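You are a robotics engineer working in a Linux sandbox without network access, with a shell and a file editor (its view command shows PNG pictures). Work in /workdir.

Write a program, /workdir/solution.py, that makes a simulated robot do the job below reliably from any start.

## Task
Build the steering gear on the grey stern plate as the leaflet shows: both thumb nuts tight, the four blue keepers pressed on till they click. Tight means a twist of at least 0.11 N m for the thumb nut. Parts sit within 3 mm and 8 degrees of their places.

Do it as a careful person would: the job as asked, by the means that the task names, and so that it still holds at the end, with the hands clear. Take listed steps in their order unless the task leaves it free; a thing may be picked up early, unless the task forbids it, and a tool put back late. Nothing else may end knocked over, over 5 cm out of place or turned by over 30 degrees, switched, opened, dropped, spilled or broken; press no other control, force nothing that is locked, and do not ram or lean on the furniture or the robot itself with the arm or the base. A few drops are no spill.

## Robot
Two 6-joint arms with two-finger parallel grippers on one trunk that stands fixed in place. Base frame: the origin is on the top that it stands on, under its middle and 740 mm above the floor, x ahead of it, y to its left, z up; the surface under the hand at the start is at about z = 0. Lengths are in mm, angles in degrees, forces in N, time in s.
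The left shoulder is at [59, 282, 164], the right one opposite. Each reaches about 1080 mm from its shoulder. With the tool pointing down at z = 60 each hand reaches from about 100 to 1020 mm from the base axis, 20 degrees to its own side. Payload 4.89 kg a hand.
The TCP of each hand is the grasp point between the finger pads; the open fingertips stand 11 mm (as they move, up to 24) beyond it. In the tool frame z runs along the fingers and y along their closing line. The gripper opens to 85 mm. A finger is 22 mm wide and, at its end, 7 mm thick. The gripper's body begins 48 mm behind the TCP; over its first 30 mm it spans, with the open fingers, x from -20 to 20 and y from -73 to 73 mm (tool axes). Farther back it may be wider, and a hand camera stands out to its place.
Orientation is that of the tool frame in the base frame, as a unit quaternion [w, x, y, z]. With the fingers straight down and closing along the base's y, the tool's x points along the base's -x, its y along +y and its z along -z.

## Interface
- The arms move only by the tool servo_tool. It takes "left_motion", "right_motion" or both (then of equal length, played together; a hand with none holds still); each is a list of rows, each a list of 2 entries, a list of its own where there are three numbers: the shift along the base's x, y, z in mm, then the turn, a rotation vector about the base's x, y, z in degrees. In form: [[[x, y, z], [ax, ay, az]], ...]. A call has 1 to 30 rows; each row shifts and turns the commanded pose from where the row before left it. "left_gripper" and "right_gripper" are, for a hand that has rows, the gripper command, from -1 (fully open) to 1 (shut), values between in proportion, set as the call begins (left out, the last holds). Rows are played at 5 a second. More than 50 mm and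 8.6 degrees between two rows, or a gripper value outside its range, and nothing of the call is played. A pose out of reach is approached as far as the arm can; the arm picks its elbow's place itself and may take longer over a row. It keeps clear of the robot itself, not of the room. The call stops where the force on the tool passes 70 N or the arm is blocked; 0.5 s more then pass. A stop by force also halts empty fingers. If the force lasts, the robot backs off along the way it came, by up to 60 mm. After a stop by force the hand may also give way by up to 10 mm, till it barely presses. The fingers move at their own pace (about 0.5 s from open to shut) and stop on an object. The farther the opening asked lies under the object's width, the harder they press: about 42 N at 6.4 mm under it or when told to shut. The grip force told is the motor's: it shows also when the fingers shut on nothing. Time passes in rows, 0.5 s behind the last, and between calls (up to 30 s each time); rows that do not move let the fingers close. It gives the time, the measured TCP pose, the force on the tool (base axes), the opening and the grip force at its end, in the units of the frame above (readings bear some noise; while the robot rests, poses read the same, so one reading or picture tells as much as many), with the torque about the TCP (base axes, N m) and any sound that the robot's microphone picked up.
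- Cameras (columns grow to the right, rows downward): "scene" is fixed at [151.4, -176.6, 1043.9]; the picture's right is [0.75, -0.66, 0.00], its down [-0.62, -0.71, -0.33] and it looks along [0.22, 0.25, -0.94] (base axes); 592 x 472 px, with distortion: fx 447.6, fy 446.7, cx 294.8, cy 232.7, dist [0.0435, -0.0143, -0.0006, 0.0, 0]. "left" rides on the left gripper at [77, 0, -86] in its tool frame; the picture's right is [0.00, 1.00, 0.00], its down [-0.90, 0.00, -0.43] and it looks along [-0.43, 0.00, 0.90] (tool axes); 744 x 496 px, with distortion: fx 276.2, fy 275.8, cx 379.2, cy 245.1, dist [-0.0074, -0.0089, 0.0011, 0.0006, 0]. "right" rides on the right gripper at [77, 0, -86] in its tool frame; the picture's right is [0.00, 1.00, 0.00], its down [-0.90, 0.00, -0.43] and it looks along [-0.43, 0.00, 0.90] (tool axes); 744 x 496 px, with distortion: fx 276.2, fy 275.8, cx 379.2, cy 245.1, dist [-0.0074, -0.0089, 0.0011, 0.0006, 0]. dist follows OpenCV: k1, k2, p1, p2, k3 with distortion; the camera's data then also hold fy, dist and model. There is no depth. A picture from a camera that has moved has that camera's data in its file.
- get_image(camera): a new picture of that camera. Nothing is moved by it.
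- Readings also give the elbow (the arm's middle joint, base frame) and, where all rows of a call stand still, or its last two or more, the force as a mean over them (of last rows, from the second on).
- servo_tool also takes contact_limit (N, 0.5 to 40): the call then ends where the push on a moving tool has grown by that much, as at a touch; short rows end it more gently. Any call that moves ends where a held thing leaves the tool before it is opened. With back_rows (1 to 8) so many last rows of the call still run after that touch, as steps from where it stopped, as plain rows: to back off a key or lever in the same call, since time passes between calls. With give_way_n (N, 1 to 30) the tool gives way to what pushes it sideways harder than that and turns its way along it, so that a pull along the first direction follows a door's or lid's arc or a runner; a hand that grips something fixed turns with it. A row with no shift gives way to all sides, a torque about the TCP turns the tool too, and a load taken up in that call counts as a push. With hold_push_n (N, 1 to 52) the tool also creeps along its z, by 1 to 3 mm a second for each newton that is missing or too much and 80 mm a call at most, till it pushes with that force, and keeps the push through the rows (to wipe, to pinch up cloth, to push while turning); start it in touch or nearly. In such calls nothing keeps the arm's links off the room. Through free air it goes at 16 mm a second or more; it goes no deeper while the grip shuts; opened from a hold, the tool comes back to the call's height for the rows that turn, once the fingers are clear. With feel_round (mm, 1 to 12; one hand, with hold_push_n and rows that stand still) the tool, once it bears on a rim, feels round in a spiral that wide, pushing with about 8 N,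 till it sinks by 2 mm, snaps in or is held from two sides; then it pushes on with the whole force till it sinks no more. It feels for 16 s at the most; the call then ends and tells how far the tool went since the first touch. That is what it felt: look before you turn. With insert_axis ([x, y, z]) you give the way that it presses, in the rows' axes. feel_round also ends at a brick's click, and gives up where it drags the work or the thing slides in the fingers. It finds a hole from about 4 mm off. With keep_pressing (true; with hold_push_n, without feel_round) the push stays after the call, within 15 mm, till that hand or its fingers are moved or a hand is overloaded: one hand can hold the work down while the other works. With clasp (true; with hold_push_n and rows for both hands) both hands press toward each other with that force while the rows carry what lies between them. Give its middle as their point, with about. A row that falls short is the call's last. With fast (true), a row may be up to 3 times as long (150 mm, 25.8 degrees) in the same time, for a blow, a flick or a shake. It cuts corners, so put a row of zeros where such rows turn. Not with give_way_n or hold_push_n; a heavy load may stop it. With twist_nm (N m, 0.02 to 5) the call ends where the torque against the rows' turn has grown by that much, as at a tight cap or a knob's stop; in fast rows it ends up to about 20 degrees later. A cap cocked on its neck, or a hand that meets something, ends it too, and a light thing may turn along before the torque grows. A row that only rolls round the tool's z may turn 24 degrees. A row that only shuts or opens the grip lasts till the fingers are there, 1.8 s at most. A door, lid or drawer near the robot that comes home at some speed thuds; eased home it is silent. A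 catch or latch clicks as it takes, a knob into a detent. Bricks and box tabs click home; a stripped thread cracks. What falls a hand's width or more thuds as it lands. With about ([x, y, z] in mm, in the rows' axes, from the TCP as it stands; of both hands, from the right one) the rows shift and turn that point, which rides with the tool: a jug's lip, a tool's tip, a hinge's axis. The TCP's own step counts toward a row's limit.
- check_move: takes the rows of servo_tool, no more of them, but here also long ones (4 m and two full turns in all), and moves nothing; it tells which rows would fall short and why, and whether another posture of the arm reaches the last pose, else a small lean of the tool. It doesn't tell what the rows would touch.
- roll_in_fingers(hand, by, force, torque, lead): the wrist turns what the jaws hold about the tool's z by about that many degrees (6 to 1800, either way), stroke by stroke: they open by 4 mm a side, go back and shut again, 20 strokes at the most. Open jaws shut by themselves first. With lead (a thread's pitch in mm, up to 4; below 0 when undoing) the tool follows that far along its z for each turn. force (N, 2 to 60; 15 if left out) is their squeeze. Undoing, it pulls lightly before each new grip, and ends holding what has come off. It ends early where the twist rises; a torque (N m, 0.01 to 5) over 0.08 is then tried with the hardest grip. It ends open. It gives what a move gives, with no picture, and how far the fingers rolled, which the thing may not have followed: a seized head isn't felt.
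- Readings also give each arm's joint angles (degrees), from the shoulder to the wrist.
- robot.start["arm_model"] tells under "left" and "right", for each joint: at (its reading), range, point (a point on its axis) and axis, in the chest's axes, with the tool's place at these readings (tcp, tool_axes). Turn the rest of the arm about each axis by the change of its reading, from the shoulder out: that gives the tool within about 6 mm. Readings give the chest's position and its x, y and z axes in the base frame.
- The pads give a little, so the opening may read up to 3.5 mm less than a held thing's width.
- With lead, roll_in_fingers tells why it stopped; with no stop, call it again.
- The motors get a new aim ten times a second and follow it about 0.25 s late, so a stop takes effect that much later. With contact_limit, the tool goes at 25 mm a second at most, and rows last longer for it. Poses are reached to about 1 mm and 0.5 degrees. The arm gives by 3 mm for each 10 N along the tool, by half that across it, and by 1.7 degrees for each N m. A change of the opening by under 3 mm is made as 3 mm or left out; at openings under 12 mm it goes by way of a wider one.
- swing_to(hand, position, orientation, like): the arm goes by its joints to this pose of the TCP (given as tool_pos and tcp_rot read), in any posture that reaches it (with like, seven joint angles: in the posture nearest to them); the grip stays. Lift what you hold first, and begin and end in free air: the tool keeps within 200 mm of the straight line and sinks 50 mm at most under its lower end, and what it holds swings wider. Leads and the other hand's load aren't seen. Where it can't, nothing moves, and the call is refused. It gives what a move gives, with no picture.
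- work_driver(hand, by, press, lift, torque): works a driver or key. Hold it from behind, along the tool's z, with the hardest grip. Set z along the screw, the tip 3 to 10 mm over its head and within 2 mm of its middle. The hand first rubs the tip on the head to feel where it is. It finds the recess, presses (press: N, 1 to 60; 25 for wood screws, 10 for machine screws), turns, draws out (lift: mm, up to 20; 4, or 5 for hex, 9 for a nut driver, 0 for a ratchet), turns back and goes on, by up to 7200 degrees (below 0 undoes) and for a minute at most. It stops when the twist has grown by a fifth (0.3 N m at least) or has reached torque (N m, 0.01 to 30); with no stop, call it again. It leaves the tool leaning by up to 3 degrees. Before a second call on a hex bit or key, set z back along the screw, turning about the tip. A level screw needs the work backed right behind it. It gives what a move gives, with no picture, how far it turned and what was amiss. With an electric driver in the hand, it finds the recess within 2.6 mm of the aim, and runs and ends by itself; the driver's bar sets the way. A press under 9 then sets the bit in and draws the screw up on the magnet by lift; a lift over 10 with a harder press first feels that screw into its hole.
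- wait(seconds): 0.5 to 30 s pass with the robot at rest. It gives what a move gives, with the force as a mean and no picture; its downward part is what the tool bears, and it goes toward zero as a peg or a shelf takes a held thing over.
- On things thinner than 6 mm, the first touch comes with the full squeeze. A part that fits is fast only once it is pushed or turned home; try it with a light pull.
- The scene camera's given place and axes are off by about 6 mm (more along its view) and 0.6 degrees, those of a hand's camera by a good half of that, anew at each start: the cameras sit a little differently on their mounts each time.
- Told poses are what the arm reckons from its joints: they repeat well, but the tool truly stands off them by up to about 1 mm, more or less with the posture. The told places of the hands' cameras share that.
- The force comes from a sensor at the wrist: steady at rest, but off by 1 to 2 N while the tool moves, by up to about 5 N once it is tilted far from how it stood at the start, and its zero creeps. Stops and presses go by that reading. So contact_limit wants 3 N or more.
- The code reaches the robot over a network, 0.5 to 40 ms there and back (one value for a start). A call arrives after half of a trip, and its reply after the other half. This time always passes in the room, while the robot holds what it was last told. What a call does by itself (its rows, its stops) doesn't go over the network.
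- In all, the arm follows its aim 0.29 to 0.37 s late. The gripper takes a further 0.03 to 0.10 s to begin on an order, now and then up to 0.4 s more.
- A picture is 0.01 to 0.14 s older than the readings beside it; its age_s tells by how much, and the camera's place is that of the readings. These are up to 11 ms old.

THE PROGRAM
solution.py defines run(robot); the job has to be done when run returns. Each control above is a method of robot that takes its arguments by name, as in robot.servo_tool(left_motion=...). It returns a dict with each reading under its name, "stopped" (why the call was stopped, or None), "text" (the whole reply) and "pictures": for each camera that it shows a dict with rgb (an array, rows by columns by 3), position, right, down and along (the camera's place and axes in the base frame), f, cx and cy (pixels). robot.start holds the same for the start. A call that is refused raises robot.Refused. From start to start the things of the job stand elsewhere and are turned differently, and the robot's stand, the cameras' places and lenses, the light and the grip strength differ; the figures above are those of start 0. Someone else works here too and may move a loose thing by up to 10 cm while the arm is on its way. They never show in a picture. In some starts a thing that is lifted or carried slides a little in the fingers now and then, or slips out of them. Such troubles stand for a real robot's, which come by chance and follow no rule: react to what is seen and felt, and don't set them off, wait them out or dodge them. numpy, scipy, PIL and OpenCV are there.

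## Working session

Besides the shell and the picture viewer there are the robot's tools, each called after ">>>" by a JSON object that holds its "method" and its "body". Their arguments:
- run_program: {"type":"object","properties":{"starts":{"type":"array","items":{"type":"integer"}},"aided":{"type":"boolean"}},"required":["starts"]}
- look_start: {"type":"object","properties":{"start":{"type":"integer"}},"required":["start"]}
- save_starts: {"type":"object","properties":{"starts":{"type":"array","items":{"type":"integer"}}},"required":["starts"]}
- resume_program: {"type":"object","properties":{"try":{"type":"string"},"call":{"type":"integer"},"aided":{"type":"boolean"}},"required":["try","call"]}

Start 0 reads:
time_s: 0.0
left_tool_pos: [599.1, 282.1, 327.1]
left_tcp_rot: [0.0, 0.0, 1.0, 0.0]
left_force: [0.0, 0.0, 0.0]
left_torque: [0.0, 0.0, 0.0]
left_finger_gap: 85.3
left_grip_force: 0.2
left_joint angles: [0.4, 6.6, 0.0, 85.9, 92.5, 90.0, 0.4]
left_elbow: [108.1, 413.1, 586.3]
right_tool_pos: [502.3, -250.0, 365.3]
right_tcp_rot: [0.0, 0.0, 1.0, 0.001]
right_force: [0.0, 0.0, 0.0]
right_torque: [0.0, 0.0, 0.0]
right_finger_gap: 85.3
right_grip_force: 0.0
right_joint angles: [4.5, -5.0, 0.0, 92.1, 87.1, 89.9, 4.6]
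right_elbow: [23.1, -415.9, 586.8]
chest position: [-0.1, 0.0, 163.9]
chest axes: [[1.0, 0.0, 0.0], [0.0, 1.0, 0.0], [0.0, 0.0, 1.0]]
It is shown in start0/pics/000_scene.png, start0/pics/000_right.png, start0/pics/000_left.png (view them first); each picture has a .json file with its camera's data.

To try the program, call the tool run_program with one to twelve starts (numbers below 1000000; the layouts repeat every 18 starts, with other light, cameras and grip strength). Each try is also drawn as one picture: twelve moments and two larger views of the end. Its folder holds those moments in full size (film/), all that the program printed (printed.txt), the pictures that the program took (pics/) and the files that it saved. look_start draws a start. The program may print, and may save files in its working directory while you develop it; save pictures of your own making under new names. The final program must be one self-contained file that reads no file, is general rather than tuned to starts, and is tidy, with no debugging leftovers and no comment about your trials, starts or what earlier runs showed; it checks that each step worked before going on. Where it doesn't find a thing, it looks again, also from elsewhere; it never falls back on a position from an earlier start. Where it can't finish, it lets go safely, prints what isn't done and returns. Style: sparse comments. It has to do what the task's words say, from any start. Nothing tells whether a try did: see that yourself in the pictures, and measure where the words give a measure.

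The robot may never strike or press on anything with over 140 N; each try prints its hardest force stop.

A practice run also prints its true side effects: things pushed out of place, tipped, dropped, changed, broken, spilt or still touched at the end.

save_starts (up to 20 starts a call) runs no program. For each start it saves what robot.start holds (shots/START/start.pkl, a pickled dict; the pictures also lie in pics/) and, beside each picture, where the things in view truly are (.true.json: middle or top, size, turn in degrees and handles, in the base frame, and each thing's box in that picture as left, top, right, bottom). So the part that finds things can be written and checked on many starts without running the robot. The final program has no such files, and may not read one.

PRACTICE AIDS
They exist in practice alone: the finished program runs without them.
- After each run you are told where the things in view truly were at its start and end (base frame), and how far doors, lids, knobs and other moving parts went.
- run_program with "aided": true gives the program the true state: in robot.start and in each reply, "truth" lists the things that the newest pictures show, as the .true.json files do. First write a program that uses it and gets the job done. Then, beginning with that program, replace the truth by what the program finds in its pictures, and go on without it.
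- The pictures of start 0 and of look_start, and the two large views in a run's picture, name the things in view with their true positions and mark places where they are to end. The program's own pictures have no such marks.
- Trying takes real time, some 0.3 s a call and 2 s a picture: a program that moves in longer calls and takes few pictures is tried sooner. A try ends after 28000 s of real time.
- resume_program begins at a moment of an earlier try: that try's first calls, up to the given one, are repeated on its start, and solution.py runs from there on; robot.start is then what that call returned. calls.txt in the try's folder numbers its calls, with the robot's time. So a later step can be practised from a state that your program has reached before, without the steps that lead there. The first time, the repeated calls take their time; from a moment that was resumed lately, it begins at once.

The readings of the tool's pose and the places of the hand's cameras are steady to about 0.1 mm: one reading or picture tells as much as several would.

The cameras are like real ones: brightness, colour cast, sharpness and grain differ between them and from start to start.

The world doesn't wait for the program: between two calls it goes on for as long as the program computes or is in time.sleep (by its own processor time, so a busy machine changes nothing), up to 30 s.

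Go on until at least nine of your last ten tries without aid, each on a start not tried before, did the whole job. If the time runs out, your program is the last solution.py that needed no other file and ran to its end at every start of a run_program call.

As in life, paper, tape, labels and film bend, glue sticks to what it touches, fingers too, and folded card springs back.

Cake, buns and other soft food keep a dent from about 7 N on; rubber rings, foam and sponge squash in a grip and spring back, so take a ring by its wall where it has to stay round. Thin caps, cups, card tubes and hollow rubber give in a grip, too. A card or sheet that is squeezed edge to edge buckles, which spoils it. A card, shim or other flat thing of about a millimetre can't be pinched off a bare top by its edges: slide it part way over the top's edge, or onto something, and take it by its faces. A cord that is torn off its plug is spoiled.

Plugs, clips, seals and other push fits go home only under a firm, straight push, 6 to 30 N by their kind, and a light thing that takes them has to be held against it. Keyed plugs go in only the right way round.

```bash
cd /workdir; ls -laR . | head -50; cat start0/pics/*.json; nproc; free -g; python3 -V; python3 -c "import cv2, scipy, numpy; print(cv2.__version__, scipy.__version__, numpy.__version__)"
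```

```text
.:
total 16
drwxr-xr-x  4 agent agent 4096 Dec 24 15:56 .
drwxr-xr-x 22 root  root  4096 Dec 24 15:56 ..
drwxr-xr-x  2 agent agent 4096 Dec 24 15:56 pics
drwxr-xr-x  3 agent agent 4096 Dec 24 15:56 start0

./pics:
total 8
drwxr-xr-x 2 agent agent 4096 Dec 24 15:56 .
drwxr-xr-x 4 agent agent 4096 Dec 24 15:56 ..

./start0:
total 12
drwxr-xr-x 3 agent agent 4096 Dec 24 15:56 .
drwxr-xr-x 4 agent agent 4096 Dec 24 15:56 ..
drwxr-xr-x 2 agent agent 4096 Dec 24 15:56 pics

./start0/pics:
total 1392
drwxr-xr-x 2 agent agent   4096 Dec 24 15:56 .
drwxr-xr-x 3 agent agent   4096 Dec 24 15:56 ..
-rw-r--r-- 1 agent agent    273 Jan  1  1970 000_left.json
-rw-r--r-- 1 agent agent 448753 Jan  1  1970 000_left.png
-rw-r--r-- 1 agent agent    272 Jan  1  1970 000_right.json
-rw-r--r-- 1 agent agent 498871 Jan  1  1970 000_right.png
-rw-r--r-- 1 agent agent    272 Jan  1  1970 000_scene.json
-rw-r--r-- 1 agent agent 454580 Jan  1  1970 000_scene.png
{"position": [520.9, 282.6, 413.1], "right": [0.0003, 1.0, -0.0004], "down": [0.9026, -0.0001, 0.4303], "along": [0.4303, -0.0005, -0.9026], "f": 276.2, "cx": 379.2, "cy": 245.1, "fy": 275.8, "dist": [-0.0074, -0.0089, 0.0011, 0.0006, 0], "model": "radial", "age_s": 0.031}{"position": [426.3, -250.4, 451.4], "right": [0.0013, 1.0, 0.0015], "down": [0.9029, -0.0019, 0.4299], "along": [0.4299, 0.0008, -0.9029], "f": 276.2, "cx": 379.2, "cy": 245.1, "fy": 275.8, "dist": [-0.0074, -0.0089, 0.0011, 0.0006, 0], "model": "radial", "age_s": 0.049}{"position": [151.4, -176.6, 1043.9], "right": [0.7505, -0.6608, 0.0], "down": [-0.6235, -0.7081, -0.3314], "along": [0.219, 0.2488, -0.9435], "f": 447.6, "cx": 294.8, "cy": 232.7, "fy": 446.7, "dist": [0.0435, -0.0143, -0.0006, 0.0, 0], "model": "radial", "age_s": 0.074}2
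               total        used        free      shared  buff/cache   available
Mem:               3           0           3           0           0           3
Swap:              0           0           0
Python 3.13.15
4.12.0 1.16.1 2.3.5
```

View /workdir/start0/pics/000_scene.png

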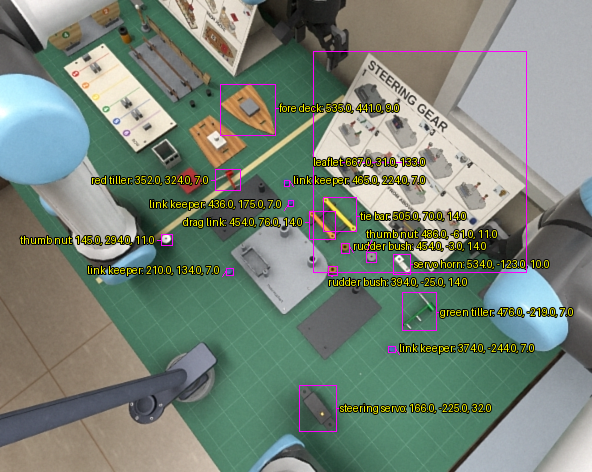

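View /workdir/start0/pics/000_right.png

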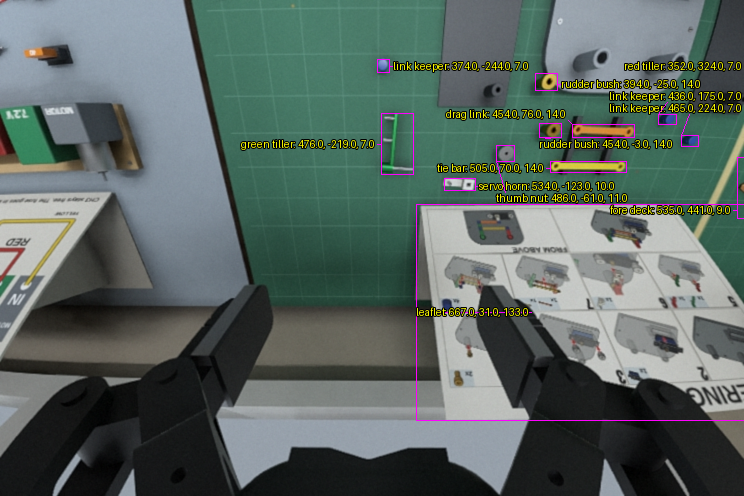

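View /workdir/start0/pics/000_left.png

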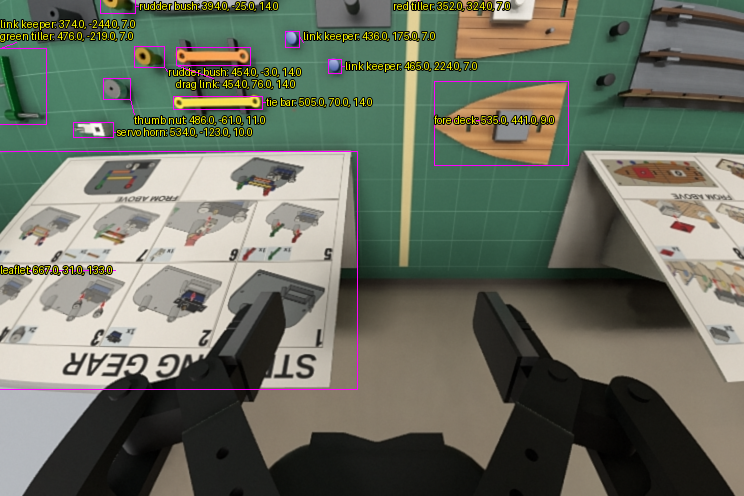

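>>> {"method": "save_starts", "body": {"starts": [0,1,2,3,4,5,6,7,8,9,10,11,12,13,14,15,16,17]}}

```text
shots/0: start.pkl, pics/000_scene.true.json, pics/000_right.true.json, pics/000_left.true.json
shots/1: start.pkl, pics/000_scene.true.json, pics/000_right.true.json, pics/000_left.true.json
shots/2: start.pkl, pics/000_scene.true.json, pics/000_right.true.json, pics/000_left.true.json
shots/3: start.pkl, pics/000_scene.true.json, pics/000_right.true.json, pics/000_left.true.json
shots/4: start.pkl, pics/000_scene.true.json, pics/000_right.true.json, pics/000_left.true.json
shots/5: start.pkl, pics/000_scene.true.json, pics/000_right.true.json, pics/000_left.true.json
shots/6: start.pkl, pics/000_scene.true.json, pics/000_right.true.json, pics/000_left.true.json
shots/7: start.pkl, pics/000_scene.true.json, pics/000_right.true.json, pics/000_left.true.json
shots/8: start.pkl, pics/000_scene.true.json, pics/000_right.true.json, pics/000_left.true.json
shots/9: start.pkl, pics/000_scene.true.json, pics/000_right.true.json, pics/000_left.true.json
shots/10: start.pkl, pics/000_scene.true.json, pics/000_right.true.json, pics/000_left.true.json
shots/11: start.pkl, pics/000_scene.true.json, pics/000_right.true.json, pics/000_left.true.json
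shots/12: start.pkl, pics/000_scene.true.json, pics/000_right.true.json, pics/000_left.true.json
shots/13: start.pkl, pics/000_scene.true.json, pics/000_right.true.json, pics/000_left.true.json
shots/14: start.pkl, pics/000_scene.true.json, pics/000_right.true.json, pics/000_left.true.json
shots/15: start.pkl, pics/000_scene.true.json, pics/000_right.true.json, pics/000_left.true.json
shots/16: start.pkl, pics/000_scene.true.json, pics/000_right.true.json, pics/000_left.true.json
shots/17: start.pkl, pics/000_scene.true.json, pics/000_right.true.json, pics/000_left.true.json
```

>>> {"method": "look_start", "body": {"start": 1}}

```text
time_s: 0.0
left_tool_pos: [552.9, 257.9, 272.1]
left_tcp_rot: [0.0, 0.0, 1.0, 0.0]
left_force: [0.0, 0.0, 0.0]
left_torque: [0.0, 0.0, 0.0]
left_finger_gap: 85.2
left_grip_force: 0.1
left_joint angles: [3.2, 2.2, 0.0, 98.8, 101.0, 90.0, 3.3]
left_elbow: [75.9, 412.1, 589.0]
right_tool_pos: [564.5, -228.4, 340.4]
right_tcp_rot: [0.0, 0.0, 1.0, 0.0]
right_force: [0.0, 0.0, 0.0]
right_torque: [0.0, 0.0, 0.0]
right_finger_gap: 85.2
right_grip_force: 0.1
right_joint angles: [6.4, 4.1, 0.0, 86.6, 90.8, 90.0, 6.4]
right_elbow: [90.0, -410.0, 588.3]
chest position: [0.1, -0.1, 164.1]
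chest axes: [[1.0, 0.0, 0.0], [0.0, 1.0, 0.0], [0.0, 0.0, 1.0]]
pictures: runs/002_start1/pics/000_scene.png, runs/002_start1/pics/000_right.png, runs/002_start1/pics/000_left.png
```

```bash
cd /workdir; cat shots/0/pics/000_scene.true.json; echo; python3 -c "
import pickle
d=pickle.load(open('shots/0/start.pkl','rb'))
for k,v in d.items():
    if k!='pictures': print(k, v)
for k,v in d['pictures'].items(): print(k, {a:(b if a!='rgb' else b.shape) for a,b in v.items()})
"; ls shots/0 shots/0/pics
```

```text
{"time_s": 0.0, "things": [{"name": "steering servo", "centre": [166.0, -225.0, 32.0], "size": [96.0, 30.0, 64.0], "yaw": -92.0, "tilt": 0, "foot_top_z": [0.0, 64.0], "box": [299, 385, 336, 431]}, {"name": "rudder bush", "centre": [454.0, -3.0, 14.0], "size": [19.0, 19.0, 28.0], "yaw": 112.0, "tilt": 0, "foot_top_z": [0.0, 28.0], "box": [341, 243, 349, 253]}, {"name": "rudder bush", "centre": [394.0, -25.0, 14.0], "size": [19.0, 19.0, 28.0], "yaw": 23.0, "tilt": 0, "foot_top_z": [0.0, 28.0], "box": [328, 266, 337, 275]}, {"name": "red tiller", "centre": [352.0, 324.0, 7.0], "size": [16.0, 55.0, 51.0], "yaw": 81.0, "tilt": 90, "foot_top_z": [-2.0, 16.0], "box": [215, 169, 240, 190]}, {"name": "green tiller", "centre": [476.0, -219.0, 7.0], "size": [16.0, 85.0, 51.0], "yaw": 0.0, "tilt": 90, "foot_top_z": [-2.0, 16.0], "box": [402, 292, 436, 330]}, {"name": "servo horn", "centre": [534.0, -123.0, 10.0], "size": [16.0, 45.0, 19.0], "yaw": 177.0, "tilt": 0, "foot_top_z": [0.0, 19.0], "box": [393, 254, 410, 274]}, {"name": "tie bar", "centre": [505.0, 70.0, 14.0], "size": [114.0, 14.0, 5.0], "yaw": -90.0, "tilt": 0, "foot_top_z": [12.0, 17.0], "box": [323, 197, 356, 231]}, {"name": "drag link", "centre": [454.0, 76.0, 14.0], "size": [90.0, 14.0, 5.0], "yaw": -91.0, "tilt":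 0, "foot_top_z": [12.0, 17.0], "box": [309, 211, 335, 239]}, {"name": "thumb nut", "centre": [145.0, 294.0, 11.0], "size": [22.0, 22.0, 22.0], "yaw": -40.0, "tilt": 0, "foot_top_z": [0.0, 22.0], "box": [161, 234, 172, 245]}, {"name": "thumb nut", "centre": [486.0, -61.0, 11.0], "size": [22.0, 22.0, 22.0], "yaw": 154.0, "tilt": 0, "foot_top_z": [0.0, 22.0], "box": [366, 252, 376, 262]}, {"name": "link keeper", "centre": [210.0, 134.0, 7.0], "size": [14.0, 14.0, 13.0], "yaw": -88.0, "tilt": 0, "foot_top_z": [0.0, 13.0], "box": [226, 268, 233, 275]}, {"name": "link keeper", "centre": [465.0, 224.0, 7.0], "size": [14.0, 14.0, 13.0], "yaw": -77.0, "tilt": 0, "foot_top_z": [0.0, 13.0], "box": [284, 180, 289, 186]}, {"name": "link keeper", "centre": [374.0, -244.0, 7.0], "size": [14.0, 14.0, 13.0], "yaw": 174.0, "tilt": 0, "foot_top_z": [0.0, 13.0], "box": [388, 346, 395, 352]}, {"name": "link keeper", "centre": [436.0, 175.0, 7.0], "size": [14.0, 14.0, 13.0], "yaw": -3.0, "tilt": 0, "foot_top_z": [0.0, 13.0], "box": [288, 200, 293, 206]}, {"name": "leaflet", "centre": [667.0, 31.0, 133.0], "size": [420.0, 193.0, 265.0], "yaw": -89.0, "tilt": 0, "foot_top_z": [0.0, 265.0], "box": [313, 51, 526, 272]}, {"name": "fore deck", "centre": [535.0, 441.0, 9.0], "size": [167.0, 104.0, 18.0], "yaw": -90.0, "tilt": 0, "foot_top_z": [0.0, 18.0], "box": [220, 84, 275, 135]}]}
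stopped None
text time_s: 0.0
left_tool_pos: [599.1, 282.1, 327.1]
left_tcp_rot: [0.0, 0.0, 1.0, 0.0]
left_force: [0.0, 0.0, 0.0]
left_torque: [0.0, 0.0, 0.0]
left_finger_gap: 85.3
left_grip_force: 0.2
left_joint angles: [0.4, 6.6, 0.0, 85.9, 92.5, 90.0, 0.4]
left_elbow: [108.1, 413.1, 586.3]
right_tool_pos: [502.3, -250.0, 365.3]
right_tcp_rot: [0.0, 0.0, 1.0, 0.001]
right_force: [0.0, 0.0, 0.0]
right_torque: [0.0, 0.0, 0.0]
right_finger_gap: 85.3
right_grip_force: 0.0
right_joint angles: [4.5, -5.0, 0.0, 92.1, 87.1, 89.9, 4.6]
right_elbow: [23.1, -415.9, 586.8]
chest position: [-0.1, 0.0, 163.9]
chest axes: [[1.0, 0.0, 0.0], [0.0, 1.0, 0.0], [0.0, 0.0, 1.0]]
time_s 0.0
left_tool_pos [599.1, 282.1, 327.1]
left_tcp_rot [0.0, 0.0, 1.0, 0.0]
left_force [0.0, 0.0, 0.0]
left_torque [0.0, 0.0, 0.0]
left_finger_gap 85.3
left_grip_force 0.2
left_joint angles [0.4, 6.6, 0.0, 85.9, 92.5, 90.0, 0.4]
left_elbow [108.1, 413.1, 586.3]
right_tool_pos [502.3, -250.0, 365.3]
right_tcp_rot [0.0, 0.0, 1.0, 0.001]
right_force [0.0, 0.0, 0.0]
right_torque [0.0, 0.0, 0.0]
right_finger_gap 85.3
right_grip_force 0.0
right_joint angles [4.5, -5.0, 0.0, 92.1, 87.1, 89.9, 4.6]
right_elbow [23.1, -415.9, 586.8]
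chest position [-0.1, 0.0, 163.9]
chest axes [[1.0, 0.0, 0.0], [0.0, 1.0, 0.0], [0.0, 0.0, 1.0]]
arm_model {'left': {'at': [0.41, 6.56, 0.0, 85.95, 92.5, 89.98, 0.41], 'range': [[-170.0, 170.0], [-95.0, 112.0], [0.0, 0.0], [2.0, 164.0], [-66.0, 273.0], [-170.0, 170.0], [-175.0, 175.0]], 'point': [[60.0, 420.0, 0.0], [59.0, 282.0, 0.0], [59.0, 282.0, 0.0], [108.5, 412.7, 422.3], [500.1, 409.9, 405.1], [499.2, 282.9, 405.1], [599.2, 282.1, 305.1]], 'axis': [[0.0, 0.0, -1.0], [0.0071, 1.0, 0.0], [0.0, 0.0, 0.0], [0.0071, 1.0, 0.0], [-0.0071, -1.0, 0.0], [1.0, -0.0071, 0.0], [0.0, 0.0004, 1.0]], 'slides': [False, False, False, False, False, False, False], 'tcp': [599.2, 282.1, 163.1], 'tool_axes': [[-1.0, 0.0, 0.0], [0.0, 1.0, -0.0004], [0.0, -0.0004, -1.0]]}, 'right': {'at': [4.54, -5.0, 0.0, 92.09, 87.08, 89.91, 4.58], 'range': [[-170.0, 170.0], [-95.0, 112.0], [0.0, 0.0], [2.0, 164.0], [-66.0, 273.0], [-170.0, 170.0], [-175.0, 175.0]], 'point': [[60.0, -420.0, 0.0], [49.1, -282.4, 0.0], [49.1, -282.4, 0.0], [22.5, -416.0, 423.4], [412.8, -385.0, 443.3], [402.8, -258.4, 443.3], [502.4, -250.3, 343.2]], 'axis': [[0.0, 0.0, 1.0], [-0.0791, 0.9969, 0.0], [0.0, 0.0, 0.0], [-0.0791, 0.9969, 0.0], [0.0791, -0.9969, 0.0], [-0.9969, -0.0791, 0.0003], [-0.0005, 0.0015, -1.0]], 'slides': [False, False, False, False, False, False, False], 'tcp': [502.3, -250.1, 201.2], 'tool_axes': [[-1.0, 0.0007, 0.0005], [0.0007, 1.0, 0.0015], [-0.0005, 0.0015, -1.0]]}}
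scene {'position': array([ 151.4, -176.6, 1043.9]), 'right': array([ 0.7505, -0.6608,  0.    ]), 'down': array([-0.6235, -0.7081, -0.3314]), 'along': array([ 0.219 ,  0.2488, -0.9435]), 'f': 447.6, 'cx': 294.8, 'cy': 232.7, 'fy': 446.7, 'dist': array([ 0.0435, -0.0143, -0.0006,  0.    ,  0.    ]), 'model': 'radial', 'age_s': 0.074, 'rgb': (472, 592, 3)}
right {'position': array([ 426.3, -250.4,  451.4]), 'right': array([0.0013, 1.    , 0.0015]), 'down': array([ 0.9029, -0.0019,  0.4299]), 'along': array([ 4.299e-01,  8.000e-04, -9.029e-01]), 'f': 276.2, 'cx': 379.2, 'cy': 245.1, 'fy': 275.8, 'dist': array([-0.0074, -0.0089,  0.0011,  0.0006,  0.    ]), 'model': 'radial', 'age_s': 0.049, 'rgb': (496, 744, 3)}
left {'position': array([520.9, 282.6, 413.1]), 'right': array([ 3.e-04,  1.e+00, -4.e-04]), 'down': array([ 9.026e-01, -1.000e-04,  4.303e-01]), 'along': array([ 4.303e-01, -5.000e-04, -9.026e-01]), 'f': 276.2, 'cx': 379.2, 'cy': 245.1, 'fy': 275.8, 'dist': array([-0.0074, -0.0089,  0.0011,  0.0006,  0.    ]), 'model': 'radial', 'age_s': 0.031, 'rgb': (496, 744, 3)}
shots/0:
pics
start.pkl

shots/0/pics:
000_left.json
000_left.png
000_left.true.json
000_right.json
000_right.png
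000_right.true.json
000_scene.json
000_scene.png
000_scene.true.json
```

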